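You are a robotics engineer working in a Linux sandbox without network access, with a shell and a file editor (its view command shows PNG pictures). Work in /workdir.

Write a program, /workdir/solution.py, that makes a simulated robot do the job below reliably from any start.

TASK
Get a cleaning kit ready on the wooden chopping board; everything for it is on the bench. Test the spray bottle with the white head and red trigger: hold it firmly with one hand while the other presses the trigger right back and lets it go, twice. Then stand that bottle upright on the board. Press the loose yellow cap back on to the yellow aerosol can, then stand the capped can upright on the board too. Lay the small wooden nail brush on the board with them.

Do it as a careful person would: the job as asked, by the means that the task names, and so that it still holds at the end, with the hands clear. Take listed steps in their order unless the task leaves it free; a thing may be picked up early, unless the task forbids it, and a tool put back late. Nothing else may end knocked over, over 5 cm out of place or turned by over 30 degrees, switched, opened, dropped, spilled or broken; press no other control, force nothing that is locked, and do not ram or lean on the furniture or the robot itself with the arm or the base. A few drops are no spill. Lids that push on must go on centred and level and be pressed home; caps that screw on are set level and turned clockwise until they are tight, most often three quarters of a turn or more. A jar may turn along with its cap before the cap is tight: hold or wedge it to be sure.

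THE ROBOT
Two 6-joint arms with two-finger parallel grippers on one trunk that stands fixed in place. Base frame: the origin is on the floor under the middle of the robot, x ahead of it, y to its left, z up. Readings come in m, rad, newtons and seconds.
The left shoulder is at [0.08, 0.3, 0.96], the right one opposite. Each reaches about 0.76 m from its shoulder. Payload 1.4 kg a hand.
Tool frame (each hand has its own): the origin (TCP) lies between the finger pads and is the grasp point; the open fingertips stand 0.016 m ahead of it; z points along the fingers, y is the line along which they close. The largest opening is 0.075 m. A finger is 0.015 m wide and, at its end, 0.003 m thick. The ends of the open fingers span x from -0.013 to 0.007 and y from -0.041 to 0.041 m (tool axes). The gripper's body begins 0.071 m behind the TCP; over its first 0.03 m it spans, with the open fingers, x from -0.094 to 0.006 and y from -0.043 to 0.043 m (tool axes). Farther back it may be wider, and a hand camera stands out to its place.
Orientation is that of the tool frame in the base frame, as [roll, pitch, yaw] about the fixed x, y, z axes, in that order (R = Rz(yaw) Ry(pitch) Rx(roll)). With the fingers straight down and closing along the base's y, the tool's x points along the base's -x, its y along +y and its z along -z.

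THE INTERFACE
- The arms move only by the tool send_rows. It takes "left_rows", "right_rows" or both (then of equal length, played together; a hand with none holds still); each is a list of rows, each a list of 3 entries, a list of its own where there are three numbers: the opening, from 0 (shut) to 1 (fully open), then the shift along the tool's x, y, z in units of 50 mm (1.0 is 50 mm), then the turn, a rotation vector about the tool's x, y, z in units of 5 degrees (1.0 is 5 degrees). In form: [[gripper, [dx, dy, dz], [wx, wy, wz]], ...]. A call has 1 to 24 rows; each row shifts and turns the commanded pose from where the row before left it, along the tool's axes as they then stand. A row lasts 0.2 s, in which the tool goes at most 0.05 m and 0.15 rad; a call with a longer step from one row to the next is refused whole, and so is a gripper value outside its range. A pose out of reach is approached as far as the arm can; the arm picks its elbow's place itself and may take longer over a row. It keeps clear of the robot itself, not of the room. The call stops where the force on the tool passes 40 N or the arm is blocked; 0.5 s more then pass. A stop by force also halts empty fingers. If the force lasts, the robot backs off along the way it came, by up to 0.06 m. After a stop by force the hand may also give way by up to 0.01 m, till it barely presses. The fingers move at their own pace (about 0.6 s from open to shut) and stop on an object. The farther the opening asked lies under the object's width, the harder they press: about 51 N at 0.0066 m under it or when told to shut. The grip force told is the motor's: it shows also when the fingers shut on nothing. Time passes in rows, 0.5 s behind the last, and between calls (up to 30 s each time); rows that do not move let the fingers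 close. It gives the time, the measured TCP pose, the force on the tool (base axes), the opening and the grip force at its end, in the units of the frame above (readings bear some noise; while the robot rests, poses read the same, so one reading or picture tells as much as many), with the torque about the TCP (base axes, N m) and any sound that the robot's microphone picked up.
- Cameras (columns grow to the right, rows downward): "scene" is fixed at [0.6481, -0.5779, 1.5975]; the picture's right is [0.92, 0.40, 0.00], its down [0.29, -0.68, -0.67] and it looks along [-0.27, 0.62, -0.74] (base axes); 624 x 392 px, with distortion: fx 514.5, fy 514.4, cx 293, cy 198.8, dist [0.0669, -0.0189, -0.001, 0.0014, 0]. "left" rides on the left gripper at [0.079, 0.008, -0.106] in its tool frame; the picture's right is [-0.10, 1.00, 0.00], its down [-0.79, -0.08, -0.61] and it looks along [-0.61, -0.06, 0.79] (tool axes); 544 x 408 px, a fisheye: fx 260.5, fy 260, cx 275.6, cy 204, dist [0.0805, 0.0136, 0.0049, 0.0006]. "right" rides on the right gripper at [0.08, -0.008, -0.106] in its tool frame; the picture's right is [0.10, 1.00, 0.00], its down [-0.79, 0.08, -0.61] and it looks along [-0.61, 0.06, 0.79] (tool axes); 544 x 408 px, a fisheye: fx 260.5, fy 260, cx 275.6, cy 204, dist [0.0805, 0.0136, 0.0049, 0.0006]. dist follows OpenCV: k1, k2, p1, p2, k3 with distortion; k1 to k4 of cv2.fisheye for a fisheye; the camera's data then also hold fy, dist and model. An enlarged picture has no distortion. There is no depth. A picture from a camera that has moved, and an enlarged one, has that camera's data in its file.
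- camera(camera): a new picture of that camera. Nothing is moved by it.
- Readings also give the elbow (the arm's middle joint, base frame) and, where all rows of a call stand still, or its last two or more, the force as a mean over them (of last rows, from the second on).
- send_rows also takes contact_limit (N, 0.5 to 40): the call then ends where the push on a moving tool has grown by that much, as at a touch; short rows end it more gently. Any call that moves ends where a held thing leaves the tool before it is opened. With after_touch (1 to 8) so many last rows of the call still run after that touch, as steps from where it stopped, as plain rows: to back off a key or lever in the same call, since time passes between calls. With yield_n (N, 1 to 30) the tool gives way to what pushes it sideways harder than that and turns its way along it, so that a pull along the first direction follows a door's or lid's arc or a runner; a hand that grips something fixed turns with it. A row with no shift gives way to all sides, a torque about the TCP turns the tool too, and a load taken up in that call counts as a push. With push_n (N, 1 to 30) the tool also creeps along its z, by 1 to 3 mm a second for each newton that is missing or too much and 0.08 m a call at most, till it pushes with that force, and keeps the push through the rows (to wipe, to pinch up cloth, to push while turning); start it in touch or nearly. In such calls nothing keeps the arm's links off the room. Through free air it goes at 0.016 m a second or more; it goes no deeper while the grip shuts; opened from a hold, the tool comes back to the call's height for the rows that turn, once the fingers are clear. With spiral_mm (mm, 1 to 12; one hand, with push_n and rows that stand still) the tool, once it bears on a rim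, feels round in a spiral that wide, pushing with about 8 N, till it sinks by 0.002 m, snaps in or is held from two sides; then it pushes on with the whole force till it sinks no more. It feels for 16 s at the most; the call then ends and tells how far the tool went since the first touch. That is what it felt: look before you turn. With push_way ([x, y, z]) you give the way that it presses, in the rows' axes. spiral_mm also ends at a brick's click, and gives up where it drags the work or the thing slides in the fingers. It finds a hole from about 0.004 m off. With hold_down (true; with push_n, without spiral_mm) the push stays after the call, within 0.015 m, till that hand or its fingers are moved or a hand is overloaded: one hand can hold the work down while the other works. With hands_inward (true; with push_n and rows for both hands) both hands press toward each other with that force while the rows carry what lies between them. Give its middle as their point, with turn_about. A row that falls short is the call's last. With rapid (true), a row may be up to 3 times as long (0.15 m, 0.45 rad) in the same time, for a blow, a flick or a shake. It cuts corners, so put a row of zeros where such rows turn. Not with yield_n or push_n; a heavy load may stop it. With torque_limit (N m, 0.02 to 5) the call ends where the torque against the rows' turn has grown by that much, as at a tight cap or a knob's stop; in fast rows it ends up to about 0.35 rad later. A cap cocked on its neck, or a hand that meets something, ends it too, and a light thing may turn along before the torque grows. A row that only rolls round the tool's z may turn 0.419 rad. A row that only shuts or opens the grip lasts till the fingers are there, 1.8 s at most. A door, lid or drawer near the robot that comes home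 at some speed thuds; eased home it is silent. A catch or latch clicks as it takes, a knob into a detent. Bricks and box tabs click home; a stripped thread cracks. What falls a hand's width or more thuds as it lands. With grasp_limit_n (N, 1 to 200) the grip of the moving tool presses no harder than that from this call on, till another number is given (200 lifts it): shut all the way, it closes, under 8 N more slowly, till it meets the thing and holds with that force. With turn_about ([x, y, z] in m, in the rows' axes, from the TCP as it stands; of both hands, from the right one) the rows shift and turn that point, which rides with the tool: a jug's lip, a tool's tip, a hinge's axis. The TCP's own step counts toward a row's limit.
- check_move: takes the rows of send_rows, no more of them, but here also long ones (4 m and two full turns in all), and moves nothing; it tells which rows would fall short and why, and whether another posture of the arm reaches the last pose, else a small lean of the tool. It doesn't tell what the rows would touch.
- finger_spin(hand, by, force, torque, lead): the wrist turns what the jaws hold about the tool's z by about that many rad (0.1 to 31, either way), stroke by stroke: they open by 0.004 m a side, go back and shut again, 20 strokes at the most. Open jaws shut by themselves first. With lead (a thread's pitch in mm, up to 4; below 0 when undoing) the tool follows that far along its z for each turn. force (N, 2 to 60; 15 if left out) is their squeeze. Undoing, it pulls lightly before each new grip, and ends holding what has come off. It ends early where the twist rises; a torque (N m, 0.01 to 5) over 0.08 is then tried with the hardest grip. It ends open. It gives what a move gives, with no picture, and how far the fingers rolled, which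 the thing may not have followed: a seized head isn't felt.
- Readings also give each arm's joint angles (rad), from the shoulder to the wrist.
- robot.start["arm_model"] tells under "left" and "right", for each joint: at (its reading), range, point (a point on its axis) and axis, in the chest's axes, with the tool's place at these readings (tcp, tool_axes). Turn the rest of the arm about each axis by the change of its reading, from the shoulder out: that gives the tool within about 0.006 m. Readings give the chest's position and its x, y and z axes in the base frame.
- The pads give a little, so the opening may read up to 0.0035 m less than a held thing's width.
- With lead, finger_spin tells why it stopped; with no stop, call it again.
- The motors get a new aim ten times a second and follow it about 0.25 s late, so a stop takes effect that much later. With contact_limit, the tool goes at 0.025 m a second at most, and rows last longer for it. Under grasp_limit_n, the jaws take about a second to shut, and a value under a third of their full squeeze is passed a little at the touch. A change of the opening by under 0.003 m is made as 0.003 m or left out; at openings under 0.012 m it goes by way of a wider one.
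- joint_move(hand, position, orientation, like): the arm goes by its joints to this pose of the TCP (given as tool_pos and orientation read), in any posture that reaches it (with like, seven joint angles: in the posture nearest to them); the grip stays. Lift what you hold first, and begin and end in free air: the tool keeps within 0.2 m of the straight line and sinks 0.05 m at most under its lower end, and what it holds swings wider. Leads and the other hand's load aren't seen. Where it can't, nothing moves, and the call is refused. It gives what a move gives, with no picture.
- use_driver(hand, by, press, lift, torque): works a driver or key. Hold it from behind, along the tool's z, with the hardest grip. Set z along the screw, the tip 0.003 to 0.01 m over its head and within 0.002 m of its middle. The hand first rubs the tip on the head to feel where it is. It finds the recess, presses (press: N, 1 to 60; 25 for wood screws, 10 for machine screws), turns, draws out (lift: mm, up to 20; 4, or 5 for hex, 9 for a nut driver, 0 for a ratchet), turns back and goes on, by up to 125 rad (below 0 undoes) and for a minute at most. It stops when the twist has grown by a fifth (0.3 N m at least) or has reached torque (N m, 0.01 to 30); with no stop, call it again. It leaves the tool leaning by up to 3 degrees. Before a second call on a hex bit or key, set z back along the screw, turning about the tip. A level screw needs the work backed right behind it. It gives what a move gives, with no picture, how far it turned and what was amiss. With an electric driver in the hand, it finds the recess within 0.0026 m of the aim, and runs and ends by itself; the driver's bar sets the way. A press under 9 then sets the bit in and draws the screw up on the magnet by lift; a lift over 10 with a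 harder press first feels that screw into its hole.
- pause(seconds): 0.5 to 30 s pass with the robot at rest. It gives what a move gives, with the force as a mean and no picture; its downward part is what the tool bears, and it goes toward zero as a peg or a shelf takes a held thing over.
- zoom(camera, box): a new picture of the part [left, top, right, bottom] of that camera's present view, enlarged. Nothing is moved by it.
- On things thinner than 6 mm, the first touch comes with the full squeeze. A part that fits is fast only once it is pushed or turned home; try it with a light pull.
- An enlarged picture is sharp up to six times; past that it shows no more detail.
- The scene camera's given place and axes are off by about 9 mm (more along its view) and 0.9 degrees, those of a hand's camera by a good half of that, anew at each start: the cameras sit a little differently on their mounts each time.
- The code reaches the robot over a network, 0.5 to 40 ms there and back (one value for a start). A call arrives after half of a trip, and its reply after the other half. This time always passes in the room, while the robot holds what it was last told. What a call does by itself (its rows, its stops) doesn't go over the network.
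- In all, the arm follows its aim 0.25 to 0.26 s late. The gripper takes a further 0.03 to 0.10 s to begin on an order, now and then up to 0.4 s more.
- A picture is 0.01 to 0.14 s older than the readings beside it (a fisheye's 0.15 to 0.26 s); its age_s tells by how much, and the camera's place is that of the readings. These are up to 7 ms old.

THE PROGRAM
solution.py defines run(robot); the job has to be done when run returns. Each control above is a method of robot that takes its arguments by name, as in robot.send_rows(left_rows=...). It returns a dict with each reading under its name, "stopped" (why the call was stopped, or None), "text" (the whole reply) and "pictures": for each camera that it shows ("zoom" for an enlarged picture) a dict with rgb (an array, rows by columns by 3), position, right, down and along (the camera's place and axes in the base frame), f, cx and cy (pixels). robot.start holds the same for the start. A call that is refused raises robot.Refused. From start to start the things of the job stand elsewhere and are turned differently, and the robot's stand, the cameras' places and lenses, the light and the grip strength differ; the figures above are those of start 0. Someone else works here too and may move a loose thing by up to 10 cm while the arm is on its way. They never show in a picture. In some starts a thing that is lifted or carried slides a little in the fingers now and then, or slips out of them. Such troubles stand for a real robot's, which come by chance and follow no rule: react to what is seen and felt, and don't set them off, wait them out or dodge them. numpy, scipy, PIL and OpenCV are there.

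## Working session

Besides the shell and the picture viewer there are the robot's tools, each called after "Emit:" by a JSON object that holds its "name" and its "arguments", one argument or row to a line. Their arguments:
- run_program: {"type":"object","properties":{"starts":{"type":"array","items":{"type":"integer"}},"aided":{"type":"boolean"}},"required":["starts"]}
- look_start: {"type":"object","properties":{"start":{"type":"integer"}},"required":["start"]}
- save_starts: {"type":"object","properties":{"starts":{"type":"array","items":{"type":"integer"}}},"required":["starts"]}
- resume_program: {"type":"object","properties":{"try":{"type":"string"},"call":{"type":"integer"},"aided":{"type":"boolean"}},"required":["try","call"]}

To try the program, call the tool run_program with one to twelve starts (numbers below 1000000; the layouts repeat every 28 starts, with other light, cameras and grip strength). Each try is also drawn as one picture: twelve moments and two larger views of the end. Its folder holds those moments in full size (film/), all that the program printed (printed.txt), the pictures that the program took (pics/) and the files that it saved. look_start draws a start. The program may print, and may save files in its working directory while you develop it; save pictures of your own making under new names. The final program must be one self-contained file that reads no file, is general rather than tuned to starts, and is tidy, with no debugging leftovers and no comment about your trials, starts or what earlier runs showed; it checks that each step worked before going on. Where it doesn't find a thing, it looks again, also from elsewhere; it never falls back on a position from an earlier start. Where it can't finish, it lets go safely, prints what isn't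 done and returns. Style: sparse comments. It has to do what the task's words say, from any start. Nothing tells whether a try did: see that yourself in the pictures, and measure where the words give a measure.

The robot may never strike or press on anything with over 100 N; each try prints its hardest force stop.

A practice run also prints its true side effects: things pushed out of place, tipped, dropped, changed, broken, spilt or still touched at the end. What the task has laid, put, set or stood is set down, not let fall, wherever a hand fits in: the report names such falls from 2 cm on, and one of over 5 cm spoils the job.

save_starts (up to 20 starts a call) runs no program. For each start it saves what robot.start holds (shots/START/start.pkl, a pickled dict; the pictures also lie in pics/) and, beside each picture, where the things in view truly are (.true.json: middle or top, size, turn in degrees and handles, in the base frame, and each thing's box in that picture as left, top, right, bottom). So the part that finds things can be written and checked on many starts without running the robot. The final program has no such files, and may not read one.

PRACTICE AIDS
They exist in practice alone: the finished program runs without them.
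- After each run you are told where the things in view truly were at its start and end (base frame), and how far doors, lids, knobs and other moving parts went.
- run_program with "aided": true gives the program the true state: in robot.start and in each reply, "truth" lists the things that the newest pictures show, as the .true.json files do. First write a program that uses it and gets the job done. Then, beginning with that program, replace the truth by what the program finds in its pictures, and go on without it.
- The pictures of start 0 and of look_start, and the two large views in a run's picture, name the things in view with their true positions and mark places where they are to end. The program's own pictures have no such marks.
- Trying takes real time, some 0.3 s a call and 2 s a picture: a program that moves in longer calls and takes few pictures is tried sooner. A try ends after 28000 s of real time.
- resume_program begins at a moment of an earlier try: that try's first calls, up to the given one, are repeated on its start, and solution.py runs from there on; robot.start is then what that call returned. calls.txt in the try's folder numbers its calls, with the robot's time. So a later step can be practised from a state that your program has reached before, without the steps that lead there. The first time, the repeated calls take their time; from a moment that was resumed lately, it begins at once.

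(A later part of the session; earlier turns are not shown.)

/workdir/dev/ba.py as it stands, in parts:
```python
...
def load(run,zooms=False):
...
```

Emit:
{"name": "run_program", "arguments": {
  "starts": [28,29,30,31,33,34,35,36,37,38,40,42],
  "aided": true
}}

```text
start 28: the program ran to its end; ended at 208 s after 224 calls; force stops 0; side effects: none; picture: runs/012_start28/film.png
truly, at the start (base frame, m): citrus spray bottle middle [0.616, -0.23, 0.961], turned -5.0 degrees; citrus spray trigger middle [0.6, -0.229, 1.059], turned to -0.0 degrees (shut 0.0, open 19.0); board top [0.585, -0.003, 0.883], turned 166.0 degrees; wood polish can middle [0.494, -0.203, 0.971], turned -162.0 degrees; nail brush middle [0.565, 0.22, 0.878], turned 149.0 degrees; can cap middle [0.524, -0.303, 0.881], turned -95.0 degrees; wood polish button middle [0.494, -0.203, 1.089], slid to -0.0 (shut 0.0, open 0.003); bench middle drawer middle [0.655, -0.208, 0.737], slid to 0.0 (shut 0.0, open 0.32); spray head middle [0.627, -0.231, 0.991], turned -5.0 degrees; bench left drawer middle [0.691, 0.24, 0.737], slid to 0.0 (shut 0.0, open 0.32); wooden board middle [0.585, -0.003, 0.872], turned 166.0 degrees; wooden spoon middle [0.568, -0.627, 0.869], turned -95.0 degrees; lot card middle [0.775, -0.479, 0.862], turned -106.0 degrees; bench right drawer middle [0.619, -0.657, 0.737], slid to 0.0 (shut 0.0, open 0.32)
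truly, at the end (base frame, m): citrus spray bottle middle [0.606, 0.034, 0.983], turned 0.0 degrees; citrus spray trigger middle [0.59, 0.034, 1.081], turned to -0.0 degrees (shut 0.0, open 19.0); board top [0.585, -0.003, 0.883], turned 166.0 degrees; wood polish can middle [0.652, -0.057, 0.993], turned -137.0 degrees; nail brush middle [0.613, 0.274, 0.878], turned 133.0 degrees; bench left drawer middle [0.691, 0.24, 0.737], slid to 0.0 (shut 0.0, open 0.32); wooden board middle [0.585, -0.003, 0.872], turned 166.0 degrees; spray head middle [0.617, 0.034, 1.013], turned 0.0 degrees; dinner plate middle [0.857, 0.102, 0.874], turned -95.0 degrees; can cap middle [0.651, -0.06, 1.106], turned -63.0 degrees; foam buffing pad middle [1.054, 0.302, 0.875], turned -81.0 degrees; sponge middle [1.037, 0.157, 0.878]
truly, parts that move: citrus spray trigger turns from 0 (shut) to 19 (open) degrees: -0 at the start, -0 to 19 on the way, -0 at the end; wood polish button slides from 0 (shut) to 3 (open) mm: -0 at the start, -0 to -0 on the way, -0 at the end; bench middle drawer slides from 0 (shut) to 320 (open) mm: 0 at the start, 0 to 0 on the way, 0 at the end; bench left drawer slides from 0 (shut) to 320 (open) mm: 0 at the start, 0 to 0 on the way, 0 at the end; bench right drawer slides from 0 (shut) to 320 (open) mm: 0 at the start, 0 to 0 on the way, 0 at the end
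EXC
n check_hold
    raise Unfinished(f"the {thing.name} slipped out of the fingers")
main.Unfinished: the nail brush slipped out of the fingers
real 508

start 29: the program ran to its end; ended at 76 s after 73 calls; force stops 0; side effects: citrus spray trigger is still touched; picture: runs/012_start29/film.png
truly, at the start (base frame, m): citrus spray bottle middle [0.587, -0.136, 0.96], turned 3.0 degrees; citrus spray trigger middle [0.571, -0.136, 1.058], turned to -0.0 degrees (shut 0.0, open 19.0); board top [0.539, 0.155, 0.882], turned 90.0 degrees; wood polish can middle [0.524, -0.065, 0.97], turned -177.0 degrees; nail brush middle [0.504, 0.383, 0.877], turned 163.0 degrees; can cap middle [0.505, -0.219, 0.88], turned -87.0 degrees; wooden board middle [0.539, 0.155, 0.871], turned 90.0 degrees; bench left drawer middle [0.603, 0.34, 0.735], slid to 0.0 (shut 0.0, open 0.32); wooden spoon middle [0.589, -0.536, 0.868], turned -87.0 degrees; spray head middle [0.599, -0.135, 0.99], turned 3.0 degrees; bench middle drawer middle [0.623, -0.109, 0.735], slid to 0.0 (shut 0.0, open 0.32); wood polish button middle [0.524, -0.065, 1.088], slid to -0.0 (shut 0.0, open 0.003); lot card middle [0.776, -0.363, 0.86], turned -98.0 degrees; bench right drawer middle [0.643, -0.559, 0.735], slid to 0.0 (shut 0.0, open 0.32); dinner plate middle [0.785, 0.223, 0.872], turned -87.0 degrees
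truly, at the end (base frame, m): citrus spray bottle middle [0.585, -0.136, 0.967], turned 2.0 degrees; citrus spray trigger middle [0.589, -0.135, 1.066], turned to -0.0 degrees (shut 0.0, open 19.0); board top [0.539, 0.155, 0.882], turned 90.0 degrees; wood polish can middle [0.487, -0.358, 0.97], turned 164.0 degrees; nail brush middle [0.504, 0.383, 0.877], turned 163.0 degrees; spray head middle [0.602, -0.135, 0.994], turned 2.0 degrees; can cap middle [0.505, -0.219, 0.88], turned -87.0 degrees; wood polish button middle [0.487, -0.358, 1.088], slid to -0.0 (shut 0.0, open 0.003); slate middle [0.796, -0.026, 0.864], turned -87.0 degrees; bench middle drawer middle [0.623, -0.109, 0.735], slid to 0.0 (shut 0.0, open 0.32); wooden board middle [0.539, 0.155, 0.871], turned 90.0 degrees; lot card middle [0.776, -0.363, 0.86], turned -98.0 degrees; lot sticker middle [0.975, -0.159, 0.904], turned -84.0 degrees; bench left drawer middle [0.603, 0.34, 0.735], slid to 0.0 (shut 0.0, open 0.32); dinner plate middle [0.785, 0.223, 0.872], turned -87.0 degrees; wooden spoon middle [0.589, -0.536, 0.868], turned -87.0 degrees
truly, parts that move: citrus spray trigger turns from 0 (shut) to 19 (open) degrees: -0 at the start, -0 to -0 on the way, -0 at the end; bench left drawer slides from 0 (shut) to 320 (open) mm: 0 at the start, 0 to 0 on the way, 0 at the end; bench middle drawer slides from 0 (shut) to 320 (open) mm: 0 at the start, 0 to 0 on the way, 0 at the end; wood polish button slides from 0 (shut) to 3 (open) mm: -0 at the start, -0 to -0 on the way, -0 at the end; bench right drawer slides from 0 (shut) to 320 (open) mm: 0 at the start, 0 to 0 on the way, 0 at the end
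EXC
check_hold
    raise Unfinished(f"the {thing.name} slipped out of the fingers")
main.Unfinished: the spray bottle slipped out of the fingers
real 177

start 30: the program ran to its end; ended at 77 s after 74 calls; force stops 0; side effects: citrus spray tipped; citrus spray was dropped, not set down; picture: runs/012_start30/film.png
truly, at the start (base frame, m): citrus spray bottle middle [0.554, -0.168, 0.957], turned -7.0 degrees; citrus spray trigger middle [0.538, -0.167, 1.055], turned to -0.0 degrees (shut 0.0, open 19.0); board top [0.548, 0.091, 0.879], turned 173.0 degrees; wood polish can middle [0.429, -0.093, 0.967], turned 165.0 degrees; nail brush middle [0.622, 0.236, 0.874], turned -26.0 degrees; can cap middle [0.459, -0.238, 0.877], turned -97.0 degrees; wooden board middle [0.548, 0.091, 0.868], turned 173.0 degrees; wood polish button middle [0.429, -0.093, 1.085], slid to -0.0 (shut 0.0, open 0.003); spray head middle [0.565, -0.17, 0.987], turned -7.0 degrees; bench middle drawer middle [0.593, -0.148, 0.733], slid to 0.0 (shut 0.0, open 0.32); bench left drawer middle [0.645, 0.299, 0.733], slid to 0.0 (shut 0.0, open 0.32); wooden spoon middle [0.492, -0.564, 0.865], turned -97.0 degrees; lot card middle [0.705, -0.422, 0.858], turned -108.0 degrees; bench right drawer middle [0.542, -0.595, 0.733], slid to 0.0 (shut 0.0, open 0.32); slate middle [0.778, -0.093, 0.862], turned -97.0 degrees; dinner plate middle [0.806, 0.155, 0.87], turned -97.0 degrees
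truly, at the end (base frame, m): citrus spray bottle middle [0.585, -0.174, 0.907], turned -16.0 degrees; citrus spray trigger middle [0.682, -0.181, 0.928], turned to -0.0 degrees (shut 0.0, open 19.0); board top [0.548, 0.091, 0.879], turned 173.0 degrees; wood polish can middle [0.416, -0.382, 0.967], turned 123.0 degrees; nail brush middle [0.622, 0.236, 0.874], turned -26.0 degrees; can cap middle [0.459, -0.238, 0.877], turned -97.0 degrees; spray head middle [0.615, -0.177, 0.897], turned -16.0 degrees; wood polish button middle [0.416, -0.382, 1.085], slid to -0.0 (shut 0.0, open 0.003); slate middle [0.778, -0.093, 0.862], turned -97.0 degrees; bench middle drawer middle [0.593, -0.148, 0.733], slid to 0.0 (shut 0.0, open 0.32); wooden board middle [0.548, 0.091, 0.868], turned 173.0 degrees; lot card middle [0.705, -0.422, 0.858], turned -108.0 degrees; lot sticker middle [0.933, -0.252, 0.902], turned -94.0 degrees; dinner plate middle [0.806, 0.155, 0.87], turned -97.0 degrees
truly, parts that move: citrus spray trigger turns from 0 (shut) to 19 (open) degrees: -0 at the start, -0 to -0 on the way, -0 at the end; wood polish button slides from 0 (shut) to 3 (open) mm: -0 at the start, -0 to -0 on the way, -0 at the end; bench middle drawer slides from 0 (shut) to 320 (open) mm: 0 at the start, 0 to 0 on the way, 0 at the end; bench left drawer slides from 0 (shut) to 320 (open) mm: 0 at the start, 0 to 0 on the way, 0 at the end; bench right drawer slides from 0 (shut) to 320 (open) mm: 0 at the start, 0 to 0 on the way, 0 at the end
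EXC
check_hold
    raise Unfinished(f"the {thing.name} slipped out of the fingers")
main.Unfinished: the spray bottle slipped out of the fingers
real 184

start 31: the program ran to its end; ended at 199 s after 212 calls; force stops 0; side effects: board was pushed out of place; polish can/cap is still touched; picture: runs/012_start31/film.png
truly, at the start (base frame, m): citrus spray bottle middle [0.636, -0.142, 0.957], turned 5.0 degrees; citrus spray trigger middle [0.62, -0.144, 1.055], turned to -0.0 degrees (shut 0.0, open 19.0); board top [0.555, 0.078, 0.88], turned -97.0 degrees; wood polish can middle [0.53, -0.136, 0.967], turned 135.0 degrees; nail brush middle [0.58, 0.283, 0.875], turned 166.0 degrees; can cap middle [0.558, -0.23, 0.878], turned -85.0 degrees; wooden board middle [0.555, 0.078, 0.869], turned -97.0 degrees; bench left drawer middle [0.631, 0.334, 0.733], slid to 0.0 (shut 0.0, open 0.32); wood polish button middle [0.53, -0.136, 1.086], slid to -0.0 (shut 0.0, open 0.003); spray head middle [0.648, -0.141, 0.987], turned 5.0 degrees; bench middle drawer middle [0.671, -0.114, 0.733], slid to 0.0 (shut 0.0, open 0.32); wooden spoon middle [0.656, -0.542, 0.865], turned -85.0 degrees; dinner plate middle [0.818, 0.225, 0.87], turned -85.0 degrees; bench right drawer middle [0.711, -0.562, 0.733], slid to 0.0 (shut 0.0, open 0.32); lot card middle [0.835, -0.361, 0.858], turned -96.0 degrees
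truly, at the end (base frame, m): citrus spray bottle middle [0.619, 0.268, 0.979], turned 51.0 degrees; citrus spray trigger middle [0.609, 0.255, 1.077], turned to -0.0 degrees (shut 0.0, open 19.0); board top [0.565, 0.241, 0.88], turned -115.0 degrees; wood polish can middle [0.48, 0.103, 0.969], turned 137.0 degrees; nail brush middle [0.617, 0.38, 0.875], turned 155.0 degrees; can cap middle [0.471, 0.109, 1.083], turned -76.0 degrees; spray head middle [0.626, 0.277, 1.009], turned 51.0 degrees; wooden board middle [0.565, 0.241, 0.869], turned -115.0 degrees; dinner plate middle [0.818, 0.225, 0.87], turned -85.0 degrees; bench left drawer middle [0.631, 0.334, 0.733], slid to 0.0 (shut 0.0, open 0.32); slate middle [0.84, -0.024, 0.862], turned -85.0 degrees; bench middle drawer middle [0.671, -0.114, 0.733], slid to 0.0 (shut 0.0, open 0.32)
truly, parts that move: citrus spray trigger turns from 0 (shut) to 19 (open) degrees: -0 at the start, -0 to 19 on the way, -0 at the end; bench left drawer slides from 0 (shut) to 320 (open) mm: 0 at the start, 0 to 0 on the way, 0 at the end; wood polish button slides from 0 (shut) to 3 (open) mm: -0 at the start, -0 to -0 on the way, -0 at the end; bench middle drawer slides from 0 (shut) to 320 (open) mm: 0 at the start, 0 to 0 on the way, 0 at the end; bench right drawer slides from 0 (shut) to 320 (open) mm: 0 at the start, 0 to 0 on the way, 0 at the end
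EXC
 926, in put_on_board
    raise Unfinished(f"the {thing.name} doesn't rest on the board")
main.Unfinished: the can doesn't rest on the board
real 479

start 33: the program ran to its end; ended at 203 s after 218 calls; force stops 0; side effects: none; picture: runs/012_start33/film.png
truly, at the start (base frame, m): citrus spray bottle middle [0.587, -0.114, 0.968], turned 5.0 degrees; citrus spray trigger middle [0.571, -0.116, 1.066], turned to -0.0 degrees (shut 0.0, open 19.0); board top [0.515, 0.14, 0.891], turned 73.0 degrees; wood polish can middle [0.459, -0.081, 0.978], turned 164.0 degrees; nail brush middle [0.556, 0.385, 0.885], turned -70.0 degrees; can cap middle [0.508, -0.201, 0.888], turned -85.0 degrees; wooden board middle [0.515, 0.14, 0.88], turned 73.0 degrees; bench left drawer middle [0.585, 0.362, 0.744], slid to 0.0 (shut 0.0, open 0.32); wooden spoon middle [0.603, -0.514, 0.876], turned -85.0 degrees; wood polish button middle [0.459, -0.081, 1.096], slid to -0.0 (shut 0.0, open 0.003); bench middle drawer middle [0.622, -0.086, 0.744], slid to 0.0 (shut 0.0, open 0.32); spray head middle [0.598, -0.113, 0.998], turned 5.0 degrees; bench right drawer middle [0.658, -0.535, 0.744], slid to 0.0 (shut 0.0, open 0.32); dinner plate middle [0.772, 0.252, 0.881], turned -85.0 degrees; lot card middle [0.784, -0.334, 0.869], turned -96.0 degrees
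truly, at the end (base frame, m): citrus spray bottle middle [0.496, 0.206, 0.99], turned 38.0 degrees; citrus spray trigger middle [0.484, 0.196, 1.088], turned to -0.0 degrees (shut 0.0, open 19.0); board top [0.515, 0.14, 0.89], turned 73.0 degrees; wood polish can middle [0.549, 0.136, 1.0], turned -176.0 degrees; nail brush middle [0.601, 0.451, 0.885], turned -75.0 degrees; bench left drawer middle [0.585, 0.362, 0.744], slid to 0.0 (shut 0.0, open 0.32); spray head middle [0.505, 0.213, 1.02], turned 38.0 degrees; wooden board middle [0.515, 0.14, 0.879], turned 73.0 degrees; dinner plate middle [0.772, 0.252, 0.881], turned -85.0 degrees; can cap middle [0.549, 0.136, 1.114], turned -48.0 degrees; foam buffing pad middle [0.933, 0.481, 0.882], turned -71.0 degrees; wooden spoon middle [0.603, -0.514, 0.876], turned -85.0 degrees; sponge middle [0.94, 0.336, 0.885]
truly, parts that move: citrus spray trigger turns from 0 (shut) to 19 (open) degrees: -0 at the start, -0 to 19 on the way, -0 at the end; bench left drawer slides from 0 (shut) to 320 (open) mm: 0 at the start, 0 to 0 on the way, 0 at the end; wood polish button slides from 0 (shut) to 3 (open) mm: -0 at the start, -0 to -0 on the way, -0 at the end; bench middle drawer slides from 0 (shut) to 320 (open) mm: 0 at the start, 0 to 0 on the way, 0 at the end; bench right drawer slides from 0 (shut) to 320 (open) mm: 0 at the start, 0 to 0 on the way, 0 at the end
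EXC
py", line 822, in best_holds
    raise Unfinished(f"no hand can get at the {thing.name}")
main.Unfinished: no hand can get at the nail brush
real 456

start 34: the program ran to its end; ended at 222 s after 245 calls; force stops 0; side effects: none; picture: runs/012_start34/film.png
truly, at the start (base frame, m): citrus spray bottle middle [0.617, -0.156, 0.969], turned -3.0 degrees; citrus spray trigger middle [0.601, -0.155, 1.067], turned to -0.0 degrees (shut 0.0, open 19.0); board top [0.579, 0.144, 0.891], turned -113.0 degrees; wood polish can middle [0.491, -0.075, 0.979], turned -6.0 degrees; nail brush middle [0.547, 0.387, 0.886], turned -49.0 degrees; can cap middle [0.527, -0.231, 0.889], turned -93.0 degrees; wooden board middle [0.579, 0.144, 0.88], turned -113.0 degrees; bench left drawer middle [0.68, 0.316, 0.744], slid to 0.0 (shut 0.0, open 0.32); wood polish button middle [0.491, -0.075, 1.097], slid to -0.0 (shut 0.0, open 0.003); wooden spoon middle [0.579, -0.555, 0.877], turned -93.0 degrees; bench middle drawer middle [0.655, -0.133, 0.744], slid to 0.0 (shut 0.0, open 0.32); spray head middle [0.629, -0.157, 0.999], turned -3.0 degrees; bench right drawer middle [0.631, -0.582, 0.744], slid to 0.0 (shut 0.0, open 0.32); lot card middle [0.783, -0.4, 0.87], turned -104.0 degrees
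truly, at the end (base frame, m): citrus spray bottle middle [0.601, 0.081, 0.991], turned 63.0 degrees; citrus spray trigger middle [0.594, 0.067, 1.089], turned to -0.0 degrees (shut 0.0, open 19.0); board top [0.579, 0.144, 0.891], turned -113.0 degrees; wood polish can middle [0.517, 0.096, 1.001], turned -11.0 degrees; nail brush middle [0.606, 0.217, 0.908], turned -16.0 degrees; can cap middle [0.517, 0.094, 1.114], turned -81.0 degrees; spray head middle [0.606, 0.092, 1.021], turned 63.0 degrees; wooden board middle [0.579, 0.144, 0.88], turned -113.0 degrees; wooden spoon middle [0.579, -0.555, 0.877], turned -93.0 degrees
truly, parts that move: citrus spray trigger turns from 0 (shut) to 19 (open) degrees: -0 at the start, -0 to 19 on the way, -0 at the end; bench left drawer slides from 0 (shut) to 320 (open) mm: 0 at the start, 0 to 0 on the way, 0 at the end; wood polish button slides from 0 (shut) to 3 (open) mm: -0 at the start, -0 to -0 on the way, -0 at the end; bench middle drawer slides from 0 (shut) to 320 (open) mm: 0 at the start, 0 to 0 on the way, 0 at the end; bench right drawer slides from 0 (shut) to 320 (open) mm: 0 at the start, 0 to 0 on the way, 0 at the end
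 on the board 202 191.1
width nail brush 0.0351
load 0.8
board cost 0.03405787518367229
== check the kit with the hands clear 239 217.9
DONE
real 529

start 35: the program ran to its end; ended at 78 s after 76 calls; force stops 0; side effects: citrus spray is still touched; picture: runs/012_start35/film.png
truly, at the start (base frame, m): citrus spray bottle middle [0.633, -0.179, 0.964], turned 0.0 degrees; citrus spray trigger middle [0.617, -0.179, 1.062], turned to -0.0 degrees (shut 0.0, open 19.0); board top [0.606, 0.071, 0.886], turned -90.0 degrees; wood polish can middle [0.506, -0.168, 0.974], turned 150.0 degrees; nail brush middle [0.634, 0.283, 0.881], turned -55.0 degrees; can cap middle [0.547, -0.259, 0.884], turned -90.0 degrees; wood polish button middle [0.506, -0.168, 1.092], slid to -0.0 (shut 0.0, open 0.003); bench left drawer middle [0.669, 0.296, 0.739], slid to 0.0 (shut 0.0, open 0.32); wooden board middle [0.606, 0.071, 0.875], turned -90.0 degrees; bench middle drawer middle [0.67, -0.154, 0.739], slid to 0.0 (shut 0.0, open 0.32); spray head middle [0.645, -0.179, 0.994], turned 0.0 degrees; wooden spoon middle [0.618, -0.579, 0.872], turned -90.0 degrees; lot card middle [0.813, -0.413, 0.865], turned -101.0 degrees; bench right drawer middle [0.672, -0.604, 0.739], slid to 0.0 (shut 0.0, open 0.32)
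truly, at the end (base frame, m): citrus spray bottle middle [0.612, -0.181, 0.965], turned 0.0 degrees; citrus spray trigger middle [0.597, -0.18, 1.063], turned to -0.0 degrees (shut 0.0, open 19.0); board top [0.606, 0.071, 0.886], turned -90.0 degrees; wood polish can middle [0.521, -0.396, 0.974], turned 122.0 degrees; nail brush middle [0.634, 0.283, 0.881], turned -55.0 degrees; spray head middle [0.624, -0.181, 0.994], turned 0.0 degrees; can cap middle [0.547, -0.259, 0.884], turned -90.0 degrees; bench middle drawer middle [0.67, -0.154, 0.739], slid to 0.0 (shut 0.0, open 0.32); wooden board middle [0.606, 0.071, 0.875], turned -90.0 degrees; slate middle [0.847, -0.078, 0.869], turned -90.0 degrees; lot card middle [0.813, -0.413, 0.865], turned -101.0 degrees; wooden spoon middle [0.618, -0.579, 0.872], turned -90.0 degrees; dinner plate middle [0.846, 0.172, 0.877], turned -90.0 degrees; lot card middle [0.948, -0.438, 0.865], turned -73.0 degrees
truly, parts that move: citrus spray trigger turns from 0 (shut) to 19 (open) degrees: -0 at the start, -0 to -0 on the way, -0 at the end; wood polish button slides from 0 (shut) to 3 (open) mm: -0 at the start, -0 to -0 on the way, -0 at the end; bench left drawer slides from 0 (shut) to 320 (open) mm: 0 at the start, 0 to 0 on the way, 0 at the end; bench middle drawer slides from 0 (shut) to 320 (open) mm: 0 at the start, 0 to 0 on the way, 0 at the end; bench right drawer slides from 0 (shut) to 320 (open) mm: 0 at the start, 0 to 0 on the way, 0 at the end
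EXC
check_hold
    raise Unfinished(f"the {thing.name} slipped out of the fingers")
main.Unfinished: the spray bottle slipped out of the fingers
real 185

start 36: the program ran to its end; ended at 229 s after 246 calls; force stops 0; side effects: none; picture: runs/012_start36/film.png
truly, at the start (base frame, m): citrus spray bottle middle [0.614, -0.146, 0.965], turned 1.0 degrees; citrus spray trigger middle [0.598, -0.147, 1.062], turned to -0.0 degrees (shut 0.0, open 19.0); board top [0.57, 0.134, 0.887], turned -83.0 degrees; wood polish can middle [0.559, -0.067, 0.974], turned 164.0 degrees; nail brush middle [0.563, 0.335, 0.882], turned 3.0 degrees; can cap middle [0.53, -0.228, 0.885], turned -89.0 degrees; wooden board middle [0.57, 0.134, 0.876], turned -83.0 degrees; bench left drawer middle [0.639, 0.33, 0.74], slid to 0.0 (shut 0.0, open 0.32); wooden spoon middle [0.607, -0.546, 0.873], turned -89.0 degrees; bench middle drawer middle [0.65, -0.12, 0.74], slid to 0.0 (shut 0.0, open 0.32); spray head middle [0.625, -0.146, 0.994], turned 1.0 degrees; wood polish button middle [0.559, -0.067, 1.093], slid to -0.0 (shut 0.0, open 0.003); bench right drawer middle [0.661, -0.57, 0.74], slid to 0.0 (shut 0.0, open 0.32); lot card middle [0.798, -0.377, 0.865], turned -100.0 degrees; dinner plate middle [0.819, 0.209, 0.877], turned -89.0 degrees
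truly, at the end (base frame, m): citrus spray bottle middle [0.594, 0.058, 0.987], turned 26.0 degrees; citrus spray trigger middle [0.58, 0.051, 1.084], turned to -0.0 degrees (shut 0.0, open 19.0); board top [0.57, 0.134, 0.887], turned -83.0 degrees; wood polish can middle [0.53, 0.121, 0.996], turned 177.0 degrees; nail brush middle [0.581, 0.208, 0.904], turned -20.0 degrees; can cap middle [0.53, 0.121, 1.11], turned -74.0 degrees; wooden board middle [0.57, 0.134, 0.876], turned -83.0 degrees; spray head middle [0.605, 0.063, 1.016], turned 26.0 degrees; wooden spoon middle [0.607, -0.546, 0.873], turned -89.0 degrees
truly, parts that move: citrus spray trigger turns from 0 (shut) to 19 (open) degrees: -0 at the start, -0 to 19 on the way, -0 at the end; bench left drawer slides from 0 (shut) to 320 (open) mm: 0 at the start, 0 to 0 on the way, 0 at the end; bench middle drawer slides from 0 (shut) to 320 (open) mm: 0 at the start, 0 to 0 on the way, 0 at the end; wood polish button slides from 0 (shut) to 3 (open) mm: -0 at the start, -0 to -0 on the way, -0 at the end; bench right drawer slides from 0 (shut) to 320 (open) mm: 0 at the start, 0 to 0 on the way, 0 at the end
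02 196.6
width nail brush 0.0351
load 0.7035624377130912
board cost 0.25020596427959396
== check the kit with the hands clear 240 224.6
DONE
real 533

start 37: the program ran to its end; ended at 231 s after 249 calls; force stops 0; side effects: none; picture: runs/012_start37/film.png
truly, at the start (base frame, m): citrus spray bottle middle [0.575, -0.144, 0.966], turned 4.0 degrees; citrus spray trigger middle [0.559, -0.145, 1.064], turned to -0.0 degrees (shut 0.0, open 19.0); board top [0.524, 0.069, 0.889], turned -85.0 degrees; wood polish can middle [0.479, -0.12, 0.976], turned 110.0 degrees; nail brush middle [0.447, 0.278, 0.884], turned 165.0 degrees; can cap middle [0.494, -0.229, 0.887], turned -86.0 degrees; bench left drawer middle [0.58, 0.333, 0.742], slid to 0.0 (shut 0.0, open 0.32); wooden board middle [0.524, 0.069, 0.878], turned -85.0 degrees; wood polish button middle [0.479, -0.12, 1.095], slid to -0.0 (shut 0.0, open 0.003); bench middle drawer middle [0.61, -0.116, 0.742], slid to 0.0 (shut 0.0, open 0.32); wooden spoon middle [0.586, -0.544, 0.874], turned -86.0 degrees; spray head middle [0.587, -0.143, 0.996], turned 4.0 degrees; lot card middle [0.769, -0.366, 0.867], turned -97.0 degrees; dinner plate middle [0.765, 0.22, 0.879], turned -86.0 degrees; bench right drawer middle [0.64, -0.565, 0.742], slid to 0.0 (shut 0.0, open 0.32)
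truly, at the end (base frame, m): citrus spray bottle middle [0.548, 0.06, 0.988], turned 14.0 degrees; citrus spray trigger middle [0.532, 0.056, 1.086], turned to -0.0 degrees (shut 0.0, open 19.0); board top [0.524, 0.069, 0.889], turned -85.0 degrees; wood polish can middle [0.49, -0.015, 0.998], turned 128.0 degrees; nail brush middle [0.501, 0.155, 0.906], turned -171.0 degrees; can cap middle [0.492, -0.016, 1.112], turned -54.0 degrees; spray head middle [0.559, 0.063, 1.018], turned 14.0 degrees; wooden board middle [0.524, 0.069, 0.878], turned -85.0 degrees; bench left drawer middle [0.58, 0.333, 0.742], slid to 0.0 (shut 0.0, open 0.32); wooden spoon middle [0.586, -0.544, 0.874], turned -86.0 degrees
truly, parts that move: citrus spray trigger turns from 0 (shut) to 19 (open) degrees: -0 at the start, -0 to 19 on the way, -0 at the end; bench left drawer slides from 0 (shut) to 320 (open) mm: 0 at the start, 0 to 0 on the way, 0 at the end; wood polish button slides from 0 (shut) to 3 (open) mm: -0 at the start, -0 to -0 on the way, -0 at the end; bench middle drawer slides from 0 (shut) to 320 (open) mm: 0 at the start, 0 to 0 on the way, 0 at the end; bench right drawer slides from 0 (shut) to 320 (open) mm: 0 at the start, 0 to 0 on the way, 0 at the end
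 on the board 203 197.0
width nail brush 0.0353
load 0.8
board cost 0.19157671640782106
== check the kit with the hands clear 243 225.3
DONE
real 524

start 38: the program ran to its end; ended at 241 s after 264 calls; force stops 0; side effects: none; picture: runs/012_start38/film.png
truly, at the start (base frame, m): citrus spray bottle middle [0.552, -0.226, 0.951], turned -4.0 degrees; citrus spray trigger middle [0.536, -0.225, 1.049], turned to -0.0 degrees (shut 0.0, open 19.0); board top [0.545, 0.025, 0.873], turned -94.0 degrees; wood polish can middle [0.432, -0.2, 0.96], turned -10.0 degrees; nail brush middle [0.482, 0.256, 0.868], turned 165.0 degrees; can cap middle [0.46, -0.299, 0.871], turned -94.0 degrees; wood polish button middle [0.432, -0.2, 1.079], slid to -0.0 (shut 0.0, open 0.003); spray head middle [0.564, -0.227, 0.981], turned -4.0 degrees; bench middle drawer middle [0.591, -0.204, 0.726], slid to 0.0 (shut 0.0, open 0.32); bench left drawer middle [0.625, 0.245, 0.726], slid to 0.0 (shut 0.0, open 0.32); wooden board middle [0.545, 0.025, 0.862], turned -94.0 degrees; wooden spoon middle [0.506, -0.623, 0.859], turned -94.0 degrees; lot card middle [0.713, -0.474, 0.851], turned -105.0 degrees; slate middle [0.773, -0.142, 0.855], turned -94.0 degrees; bench right drawer middle [0.557, -0.652, 0.726], slid to 0.0 (shut 0.0, open 0.32); dinner plate middle [0.792, 0.107, 0.863], turned -94.0 degrees
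truly, at the end (base frame, m): citrus spray bottle middle [0.583, 0.068, 0.973], turned 73.0 degrees; citrus spray trigger middle [0.578, 0.053, 1.071], turned to -0.0 degrees (shut 0.0, open 19.0); wood polish can middle [0.503, 0.103, 0.982], turned -10.0 degrees; nail brush middle [0.523, -0.045, 0.89], turned 151.0 degrees; can cap middle [0.503, 0.101, 1.096], turned -79.0 degrees; spray head middle [0.586, 0.079, 1.003], turned 73.0 degrees; wooden board middle [0.545, 0.025, 0.862], turned -94.0 degrees; bench middle drawer middle [0.591, -0.204, 0.726], slid to 0.0 (shut 0.0, open 0.32); wooden spoon middle [0.506, -0.623, 0.859], turned -94.0 degrees; bench left drawer middle [0.625, 0.245, 0.726], slid to 0.0 (shut 0.0, open 0.32)
truly, parts that move: citrus spray trigger turns from 0 (shut) to 19 (open) degrees: -0 at the start, -0 to 19 on the way, -0 at the end; wood polish button slides from 0 (shut) to 3 (open) mm: -0 at the start, -0 to -0 on the way, -0 at the end; bench middle drawer slides from 0 (shut) to 320 (open) mm: 0 at the start, 0 to 0 on the way, 0 at the end; bench left drawer slides from 0 (shut) to 320 (open) mm: 0 at the start, 0 to 0 on the way, 0 at the end; bench right drawer slides from 0 (shut) to 320 (open) mm: 0 at the start, 0 to 0 on the way, 0 at the end; spray starch button slides from 0 (shut) to 3 (open) mm: -0 at the start, -0 to -0 on the way, -0 at the end
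 on the board 218 205.4
width nail brush 0.0353
load 0.2
board cost 0.10761220735195859
== check the kit with the hands clear 258 235.9
DONE
real 578

start 40: the program ran to its end; ended at 205 s after 225 calls; force stops 0; side effects: nailbrush is still touched; picture: runs/012_start40/film.png
truly, at the start (base frame, m): citrus spray bottle middle [0.544, -0.08, 0.969], turned 2.0 degrees; citrus spray trigger middle [0.528, -0.081, 1.067], turned to -0.0 degrees (shut 0.0, open 19.0); board top [0.478, 0.163, 0.891], turned -115.0 degrees; wood polish can middle [0.416, -0.066, 0.979], turned 86.0 degrees; nail brush middle [0.552, 0.389, 0.886], turned 157.0 degrees; can cap middle [0.46, -0.163, 0.889], turned -88.0 degrees; wooden board middle [0.478, 0.163, 0.88], turned -115.0 degrees; wooden spoon middle [0.542, -0.48, 0.877], turned -88.0 degrees; bench left drawer middle [0.563, 0.396, 0.744], slid to 0.0 (shut 0.0, open 0.32); wood polish button middle [0.416, -0.066, 1.097], slid to -0.0 (shut 0.0, open 0.003); bench right drawer middle [0.596, -0.503, 0.744], slid to 0.0 (shut 0.0, open 0.32); bench middle drawer middle [0.58, -0.054, 0.744], slid to 0.0 (shut 0.0, open 0.32); spray head middle [0.555, -0.08, 0.999], turned 2.0 degrees; lot card middle [0.731, -0.308, 0.869], turned -99.0 degrees; dinner plate middle [0.744, 0.278, 0.882], turned -88.0 degrees
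truly, at the end (base frame, m): citrus spray bottle middle [0.462, 0.236, 0.991], turned 71.0 degrees; citrus spray trigger middle [0.457, 0.22, 1.089], turned to -0.0 degrees (shut 0.0, open 19.0); board top [0.478, 0.163, 0.891], turned -115.0 degrees; wood polish can middle [0.518, 0.162, 1.001], turned 120.0 degrees; nail brush middle [0.551, 0.391, 0.913], turned 158.0 degrees; bench left drawer middle [0.563, 0.396, 0.744], slid to 0.0 (shut 0.0, open 0.32); dinner plate middle [0.744, 0.278, 0.882], turned -88.0 degrees; spray head middle [0.466, 0.246, 1.021], turned 71.0 degrees; wooden board middle [0.478, 0.163, 0.88], turned -115.0 degrees; can cap middle [0.518, 0.162, 1.115], turned -39.0 degrees; wooden spoon middle [0.542, -0.48, 0.877], turned -88.0 degrees; sponge middle [0.917, 0.354, 0.885]; foam buffing pad middle [0.916, 0.499, 0.883], turned -74.0 degrees; enamel mug middle [0.903, 0.183, 0.909], turned 112.0 degrees; slate middle [0.754, 0.028, 0.874], turned -88.0 degrees; wax block middle [0.911, 0.649, 0.883], turned -76.0 degrees
truly, parts that move: citrus spray trigger turns from 0 (shut) to 19 (open) degrees: -0 at the start, -0 to 19 on the way, -0 at the end; bench left drawer slides from 0 (shut) to 320 (open) mm: 0 at the start, 0 to 0 on the way, 0 at the end; wood polish button slides from 0 (shut) to 3 (open) mm: -0 at the start, -0 to -0 on the way, -0 at the end; bench right drawer slides from 0 (shut) to 320 (open) mm: 0 at the start, 0 to 0 on the way, 0 at the end; bench middle drawer slides from 0 (shut) to 320 (open) mm: 0 at the start, 0 to 0 on the way, 0 at the end
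EXC
/dev/main.py", line 779, in go
    raise Unfinished(f"the {arm.name} arm finds no free way")
main.Unfinished: the left arm finds no free way
real 488

start 42: the program ran to its end; ended at 227 s after 249 calls; force stops 0; side effects: none; picture: runs/012_start42/film.png
truly, at the start (base frame, m): citrus spray bottle middle [0.541, -0.186, 0.953], turned 1.0 degrees; citrus spray trigger middle [0.524, -0.187, 1.05], turned to -0.0 degrees (shut 0.0, open 19.0); board top [0.49, 0.104, 0.875], turned -64.0 degrees; wood polish can middle [0.434, -0.18, 0.962], turned 163.0 degrees; nail brush middle [0.434, 0.317, 0.87], turned -5.0 degrees; can cap middle [0.456, -0.268, 0.873], turned -89.0 degrees; wood polish button middle [0.434, -0.18, 1.081], slid to -0.0 (shut 0.0, open 0.003); wooden board middle [0.49, 0.104, 0.864], turned -64.0 degrees; bench left drawer middle [0.57, 0.289, 0.728], slid to 0.0 (shut 0.0, open 0.32); spray head middle [0.552, -0.186, 0.982], turned 1.0 degrees; bench middle drawer middle [0.577, -0.161, 0.728], slid to 0.0 (shut 0.0, open 0.32); wooden spoon middle [0.531, -0.586, 0.861], turned -89.0 degrees; lot card middle [0.723, -0.418, 0.853], turned -100.0 degrees; bench right drawer middle [0.584, -0.611, 0.728], slid to 0.0 (shut 0.0, open 0.32)
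truly, at the end (base frame, m): citrus spray bottle middle [0.536, 0.04, 0.975], turned 31.0 degrees; citrus spray trigger middle [0.522, 0.031, 1.072], turned to -0.0 degrees (shut 0.0, open 19.0); board top [0.49, 0.104, 0.875], turned -64.0 degrees; wood polish can middle [0.49, 0.197, 0.984], turned 173.0 degrees; nail brush middle [0.445, 0.107, 0.892], turned -44.0 degrees; can cap middle [0.49, 0.197, 1.098], turned -66.0 degrees; wooden board middle [0.49, 0.104, 0.864], turned -64.0 degrees; spray head middle [0.546, 0.045, 1.004], turned 31.0 degrees; bench left drawer middle [0.57, 0.289, 0.728], slid to 0.0 (shut 0.0, open 0.32); wooden spoon middle [0.531, -0.586, 0.861], turned -89.0 degrees; bench middle drawer middle [0.577, -0.161, 0.728], slid to 0.0 (shut 0.0, open 0.32)
truly, parts that move: citrus spray trigger turns from 0 (shut) to 19 (open) degrees: -0 at the start, -0 to 19 on the way, -0 at the end; wood polish button slides from 0 (shut) to 3 (open) mm: -0 at the start, -0 to -0 on the way, -0 at the end; bench left drawer slides from 0 (shut) to 320 (open) mm: 0 at the start, 0 to 0 on the way, 0 at the end; bench middle drawer slides from 0 (shut) to 320 (open) mm: 0 at the start, 0 to 0 on the way, 0 at the end; bench right drawer slides from 0 (shut) to 320 (open) mm: 0 at the start, 0 to 0 on the way, 0 at the end; spray starch button slides from 0 (shut) to 3 (open) mm: -0 at the start, -0 to -0 on the way, -0 at the end
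05 193.8
width nail brush 0.0352
load 0.40003764932887337
board cost 0.3384173663396984
== check the kit with the hands clear 243 223.3
DONE
real 538
```

```bash
cd /workdir; for d in runs/012_*; do echo "# $d" | cut -c12-; grep -E '!!|\*\*|^spray|^press|width spray|^load' $d/out.txt | grep -v "heard: click'\]\|heard: snap'\]" | awk '/^press/{p=$0;next} /^load/{printf "%.1f ",$2;next} {if(p){printf "%s | ",p;p=""} printf "%s | ",substr($0,1,150)}' | sed 's/  */ /g; s/width spray bottle/w/g; s/ True / /g'; echo; done
```

```text
start28
3.5 ** off 52 can [ 2. -2. -7.] 2 | ** off 60 can False [ 5. -2. -6.] 0 | w 0.0507 | 1.7 spray 0.0537 19.0 | spray 0.054 19.0 | 0.1 ** off 143 cap [-6. -3. -1.] 1 | 3.8 press 52 20 [-2.9 0.7 -6.5] | ** off 186 cap False [-2. -4. 21.] 2 | ** off 194 can [-1. -1. -9.] 1 | ** off 194 cap False [155. 385. 23.] 1 | ** off 202 cap False [ 3. -1. -22.] 0 | ** off 208 nail brush False [49. 60. 0.] 0 | !! 224 ['stopped in row 5 (left hand): the held thing left the tool; the commanded pose is now the measured one'] | 
start29
3.7 w 0.0507 | !! 73 ['stopped in row 5 (right hand): the held thing left the tool; the commanded pose is now the measured one'] | 
start30
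3.3 w 0.0512 | !! 74 ['heard: thud', 'stopped in row 5 (right hand): the held thing left the tool; the commanded pose is now the measured one'] | 
start31
3.5 w 0.0511 | 2.1 spray 0.0536 19.0 | spray 0.0536 19.0 | 0.2 3.5 press 46 17 [-1.9 -0.9 -6.6] | ** off 195 cap False [ 1. 1. 21.] 2 | ** off 204 spray bottle False [ 22. 147. 0.] 0 | ** off 204 can [-17. 2. -39.] 12 | ** off 204 cap False [-25. 502. -15.] 12 | ** off 204 nail brush False [37. 97. 0.] 0 | ** off 204 board False [ 10. 163. 0.] 0 | ** off 212 can False [-57. -7. -36.] 6 | ** off 212 cap False [-52. -28. -8.] 6 | 
start33
3.6 w 0.0514 | 1.9 spray 0.0536 19.0 | spray 0.0536 19.0 | ** off 113 spray bottle False [-7. -5. -1.] 0 | 0.2 3.5 press 52 17 [-1.9 -1.4 -6.4] | ** off 195 cap False [ 2. -2. 23.] 3 | ** off 204 can [-4. -1. -7.] 2 | ** off 204 cap False [ 44. 480. 20.] 2 | ** off 212 can False [-6. -3. -2.] 0 | ** off 212 cap False [ 0. -2. -21.] 0 | ** off 218 nail brush False [45. 66. 0.] 0 | 
start34
3.6 w 0.0503 | 2.0 spray 0.0536 19.0 | spray 0.0536 19.0 | ** off 103 spray bottle [ 2. 0. -5.] 4 | ** off 111 spray bottle False [-3. -8. -2.] 0 | 0.2 3.5 press 52 5 [-0.2 0.4 -0.8] | ** off 185 cap False [-1. -2. 22.] 1 | ** off 194 cap False [ 28. 481. 26.] 1 | ** off 202 cap False [ -2. -1. -26.] 0 | 0.8 
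start35
3.6 w 0.0506 | !! 76 ['stopped in row 5 (right hand): the held thing left the tool; the commanded pose is now the measured one'] | 
start36
3.8 w 0.051 | 2.1 spray 0.0534 19.0 | spray 0.0534 19.0 | 0.1 3.7 press 49 14 [-1.4 1.7 -3.1] | ** off 185 cap False [-2. -4. 20.] 2 | ** off 194 cap False [ 21. 490. 28.] 1 | ** off 202 cap False [ 0. -2. -26.] 0 | 0.7 
start37
3.3 w 0.0506 | 2.1 spray 0.0538 19.0 | spray 0.054 19.0 | 0.1 3.0 press 55 20 [-2.2 -0.5 -6.3] | ** off 187 cap False [ 0. -3. 19.] 2 | ** off 195 cap False [ 14. 358. 23.] 2 | ** off 203 cap False [ -5. -2. -20.] 0 | 0.8 
start38
4.0 w 0.0515 | 1.8 spray 0.0536 19.0 | spray 0.0536 19.0 | 0.2 3.6 press 55 20 [-2.5 0.7 -5.5] | ** off 201 cap False [-2. -2. 21.] 3 | ** off 210 cap False [ 68. 540. 27.] 2 | ** off 218 cap False [ -6. 0. -26.] 0 | 0.2 
start40
3.1 w 0.0509 | 2.0 spray 0.0538 19.0 | spray 0.0538 19.0 | ** off 112 spray bottle False [-3. -7. -2.] 0 | 0.1 3.5 press 55 17 [-1.3 -0.2 -4.2] | ** off 185 cap False [-2. -4. 21.] 3 | ** off 194 cap False [ 74. 483. 24.] 3 | ** off 202 cap False [ -1. -3. -23.] 0 | 0.8 
start42
3.3 w 0.0504 | 1.9 ** off 83 spray bottle [-3. 4. -3.] 1 | spray 0.0539 19.0 | spray 0.0539 19.0 | 0.1 3.6 press 58 17 [ 0. 1.6 -3.1] | ** off 188 cap False [-1. -3. 23.] 2 | ** off 197 can [-2. 1. -6.] 2 | ** off 197 cap False [ 54. 603. 22.] 2 | ** off 205 cap False [ -1. 2. -23.] 0 | 0.4 
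```

```bash
cd /workdir && cat > dev/calls.py <<'E'
import sys,pickle,numpy as np
log=pickle.load(open(sys.argv[1]+'/log.pkl','rb')); a,b=int(sys.argv[2]),int(sys.argv[3]); h=sys.argv[4]; name=sys.argv[5:]; last={}
for n,k,args,r in log:
    if a<=n<=b:
        if k=='send_rows' and h+'_rows' in args: print(n,r['t'],len(args[h+'_rows']),np.round(r[h+'_tool_pos'],4).tolist(),'w',r[h+'_gripper_width'],r[h+'_grip_force'],np.round(r[h+'_contact_force'],1).tolist(),(r['stopped'] or '')[:30],*[l for l in r['text'].split('\n') if 'heard' in l])
        for t in r.get('truth',[]):
            if any(t['name'].endswith(x) for x in name) and last.get(t['name'])!=t['centre']: last[t['name']]=t['centre']; print('   ',n,t['name'][-6:],t['centre'],t.get('yaw'),t.get('tilt'),t.get('foot_top_z'))
E
python dev/calls.py runs/012_start30 64 74 right bottle; python dev/calls.py runs/012_start35 73 76 right bottle;  python dev/calls.py runs/012_start28 220 226 left brush; python dev/calls.py runs/012_start31 140 204 right can cap; ls runs/012_start30/film; cat runs/012_start30/calls.txt | tail -2 | cut -c1-300
```

```text
64 70.1 11 [0.4637, -0.156, 0.9823] w 0.075 0.0 [-1.9, -2.4, 1.8] 
    64 bottle [0.554, -0.168, 0.957] -7.0 0 [0.857, 1.057]
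68 72.5 8 [0.5373, -0.1656, 0.968] w 0.075 0.0 [-4.1, -1.1, 0.3] 
72 74.3 4 [0.5389, -0.1652, 0.968] w 0.0512 58.7 [-1.5, -0.7, 0.3] 
    72 bottle [0.555, -0.166, 0.957] -8.0 0 [0.857, 1.057]
73 75.4 3 [0.5386, -0.1644, 0.9689] w 0.0512 58.6 [-3.7, -1.8, -1.0] 
    73 bottle [0.555, -0.167, 0.957] -8.0 0 [0.857, 1.057]
74 77.3 5 [0.5431, -0.1636, 1.0228] w 0.0 43.3 [0.9, 0.9, 0.3] stopped in row 5 (right hand): heard: thud
    74 bottle [0.585, -0.173, 0.907] -28.0 87 [0.856, 0.957]
    73 bottle [0.633, -0.179, 0.964] 0.0 0 [0.864, 1.064]
74 74.7 4 [0.617, -0.1795, 0.9746] w 0.0506 56.8 [-3.2, -1.2, 1.4] 
75 75.8 3 [0.6168, -0.1788, 0.9761] w 0.0506 56.5 [2.7, 1.8, -2.3] 
76 77.8 5 [0.6213, -0.1807, 1.0239] w 0.0355 56.1 [0.0, 0.2, 0.3] stopped in row 5 (right hand):
    76 bottle [0.612, -0.181, 0.965] 0.0 1 [0.864, 1.065]
    220  brush [0.614, 0.28, 0.878] 149.0 0 [0.861, 0.895]
222 205.1 4 [0.6169, 0.2827, 0.8884] w 0.0351 50.8 [5.8, 1.1, 2.0] 
    222  brush [0.616, 0.283, 0.879] 150.0 0 [0.861, 0.896]
223 206.3 3 [0.6175, 0.2836, 0.8885] w 0.0351 50.7 [3.4, -0.3, -0.5] 
    223  brush [0.617, 0.283, 0.879] 150.0 0 [0.861, 0.896]
224 208.3 5 [0.617, 0.2797, 0.9203] w 0.0 34.4 [0.9, 0.7, 0.2] stopped in row 5 (left hand): 
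    224  brush [0.613, 0.274, 0.878] 133.0 0 [0.861, 0.895]
    140 sh can [0.543, -0.365, 0.967] 107.0 0 [0.858, 1.077]
    140 an cap [0.54, -0.365, 1.13] -104.0 1 [1.109, 1.15]
141 139.0 6 [0.5463, -0.3686, 1.1079] w 0.0555 14.7 [3.3, 0.4, 1.7] 
    141 an cap [0.541, -0.367, 1.101] -105.0 1 [1.08, 1.122]
142 139.7 1 [0.5449, -0.3697, 1.1092] w 0.0555 14.3 [5.7, -1.1, 3.4] 
    142 an cap [0.539, -0.369, 1.102] -105.0 0 [1.082, 1.123]
143 140.4 1 [0.5453, -0.3677, 1.1135] w 0.0555 14.1 [-1.6, -0.1, 0.6] 
    143 an cap [0.539, -0.368, 1.107] -105.0 0 [1.087, 1.128]
144 141.1 1 [0.5459, -0.3678, 1.1119] w 0.0555 14.1 [2.4, -1.8, 1.5] 
    144 an cap [0.54, -0.368, 1.106] -105.0 0 [1.086, 1.126]
145 141.8 1 [0.5453, -0.3675, 1.1075] w 0.0555 15.0 [3.0, -0.1, 1.8] 
    145 an cap [0.539, -0.368, 1.101] -105.0 1 [1.081, 1.122]
150 143.7 6 [0.5472, -0.3679, 1.089] w 0.0555 14.6 [5.8, 0.6, 4.3] 
    150 an cap [0.542, -0.367, 1.083] -105.0 1 [1.062, 1.103]
151 144.8 3 [0.5455, -0.3672, 1.0861] w 0.0555 14.3 [-3.2, 0.1, -0.3] 
    151 an cap [0.54, -0.366, 1.081] -105.0 1 [1.06, 1.102]
152 145.9 3 [0.5478, -0.3674, 1.092] w 0.0555 14.3 [1.3, -0.6, 0.8] 
    152 an cap [0.542, -0.367, 1.086] -105.0 1 [1.066, 1.107]
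153 147.5 4 [0.5466, -0.367, 1.0905] w 0.0744 0.0 [-4.4, 1.0, -2.9] 
    153 an cap [0.543, -0.366, 1.082] -106.0 0 [1.062, 1.102]
154 149.6 8 [0.4955, -0.3609, 1.1505] w 0.0744 0.1 [-1.3, 0.7, -4.0] 
159 151.5 4 [0.4951, -0.3606, 1.1516] w 0.0 40.0 [2.6, 0.7, 1.3] 
160 152.8 4 [0.5373, -0.3665, 1.1421] w 0.0 40.5 [-4.6, 0.0, -4.3] 
161 154.1 4 [0.5377, -0.3661, 1.1231] w 0.0 40.0 [10.5, -1.6, 6.6] 
162 154.8 1 [0.5363, -0.3662, 1.1245] w 0.0 39.9 [1.9, -1.0, -0.1] 
163 155.9 3 [0.5376, -0.3651, 1.1191] w 0.0 39.9 [6.0, -0.2, 5.4] 
    163 an cap [0.544, -0.366, 1.082] -106.0 0 [1.062, 1.103]
164 157.1 3 [0.5364, -0.3656, 1.1185] w 0.0 40.1 [-2.8, 0.8, -0.9] 
    164 an cap [0.543, -0.365, 1.082] -106.0 0 [1.062, 1.103]
165 158.0 2 [0.5363, -0.3656, 1.1174] w 0.0 39.3 [4.9, -0.8, 8.3] 
166 158.9 2 [0.536, -0.3668, 1.1164] w 0.0 40.8 [4.9, -0.8, 11.3] 
167 159.8 2 [0.5353, -0.3668, 1.1149] w 0.0 40.4 [-1.4, 0.0, 9.7] 
168 160.7 2 [0.5346, -0.3661, 1.1136] w 0.0 40.2 [-3.6, 1.5, 10.1] 
169 161.6 2 [0.5346, -0.3665, 1.1118] w 0.0 40.4 [-0.8, 0.1, 14.3]  heard: snap
    169 an cap [0.543, -0.365, 1.081] -106.0 0 [1.061, 1.101]
170 163.3 6 [0.5375, -0.3667, 1.1182] w 0.0 39.9 [2.2, 0.5, 0.6] 
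171 165.2 7 [0.5093, -0.3624, 1.1718] w 0.0 40.0 [1.1, 0.0, -1.6] 
172 167.0 4 [0.5063, -0.3621, 1.1759] w 0.0751 0.2 [-1.7, -0.1, -1.3] 
178 170.8 9 [0.4785, -0.3556, 1.0232] w 0.0751 0.3 [3.1, -0.4, 1.2] 
182 173.1 8 [0.5489, -0.3647, 0.9984] w 0.0751 0.1 [-2.1, -0.7, 0.6] 
    182 sh can [0.545, -0.366, 0.968] 107.0 1 [0.858, 1.078]
    182 an cap [0.546, -0.366, 1.082] -106.0 1 [1.061, 1.102]
183 173.8 1 [0.5497, -0.3648, 0.9986] w 0.0751 0.0 [-1.9, -0.9, 0.5] 
184 174.6 1 [0.5492, -0.3647, 0.9975] w 0.0751 0.1 [-4.2, 0.7, 1.3] 
185 175.3 1 [0.5486, -0.3646, 0.9966] w 0.0751 0.0 [-0.8, -0.5, 1.0] 
186 176.0 1 [0.5475, -0.3649, 0.9947] w 0.0751 0.1 [0.8, 0.0, 1.7] 
    186 an cap [0.547, -0.366, 1.082] -106.0 1 [1.061, 1.102]
190 177.7 4 [0.5476, -0.3647, 0.9948] w 0.0551 52.2 [1.0, -0.4, 2.7] 
    190 sh can [0.545, -0.365, 0.968] 107.0 1 [0.858, 1.078]
    190 an cap [0.547, -0.364, 1.082] -106.0 1 [1.061, 1.102]
191 178.8 3 [0.5481, -0.3652, 0.9966] w 0.0551 52.0 [0.4, 0.5, -3.7] 
192 180.3 5 [0.5473, -0.3641, 1.0191] w 0.0551 52.1 [0.8, -0.2, -6.1] 
    192 sh can [0.543, -0.365, 0.99] 107.0 2 [0.879, 1.1]
    192 an cap [0.548, -0.365, 1.104] -106.0 2 [1.082, 1.125]
200 188.5 24 [0.4996, 0.0946, 1.0517] w 0.054 51.8 [-5.6, -9.4, -6.4] 
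    200 sh can [0.488, 0.08, 0.989] 139.0 9 [0.875, 1.103]
    200 an cap [0.493, 0.097, 1.102] -74.0 9 [1.076, 1.127]
201 190.2 6 [0.5254, 0.1336, 1.0467] w 0.054 51.4 [-3.2, -6.2, -2.1] 
    201 sh can [0.509, 0.117, 0.984] 139.0 12 [0.87, 1.097]
    201 an cap [0.523, 0.137, 1.095] -73.0 12 [1.067, 1.123]
00_0s.png
01_5s.png
02_10s.png
03_18s.png
04_23s.png
05_30s.png
06_47s.png
07_53s.png
08_59s.png
09_66s.png
10_73s.png
11_77s.png
73 75.4 s send_rows
74 77.3 s send_rows
```

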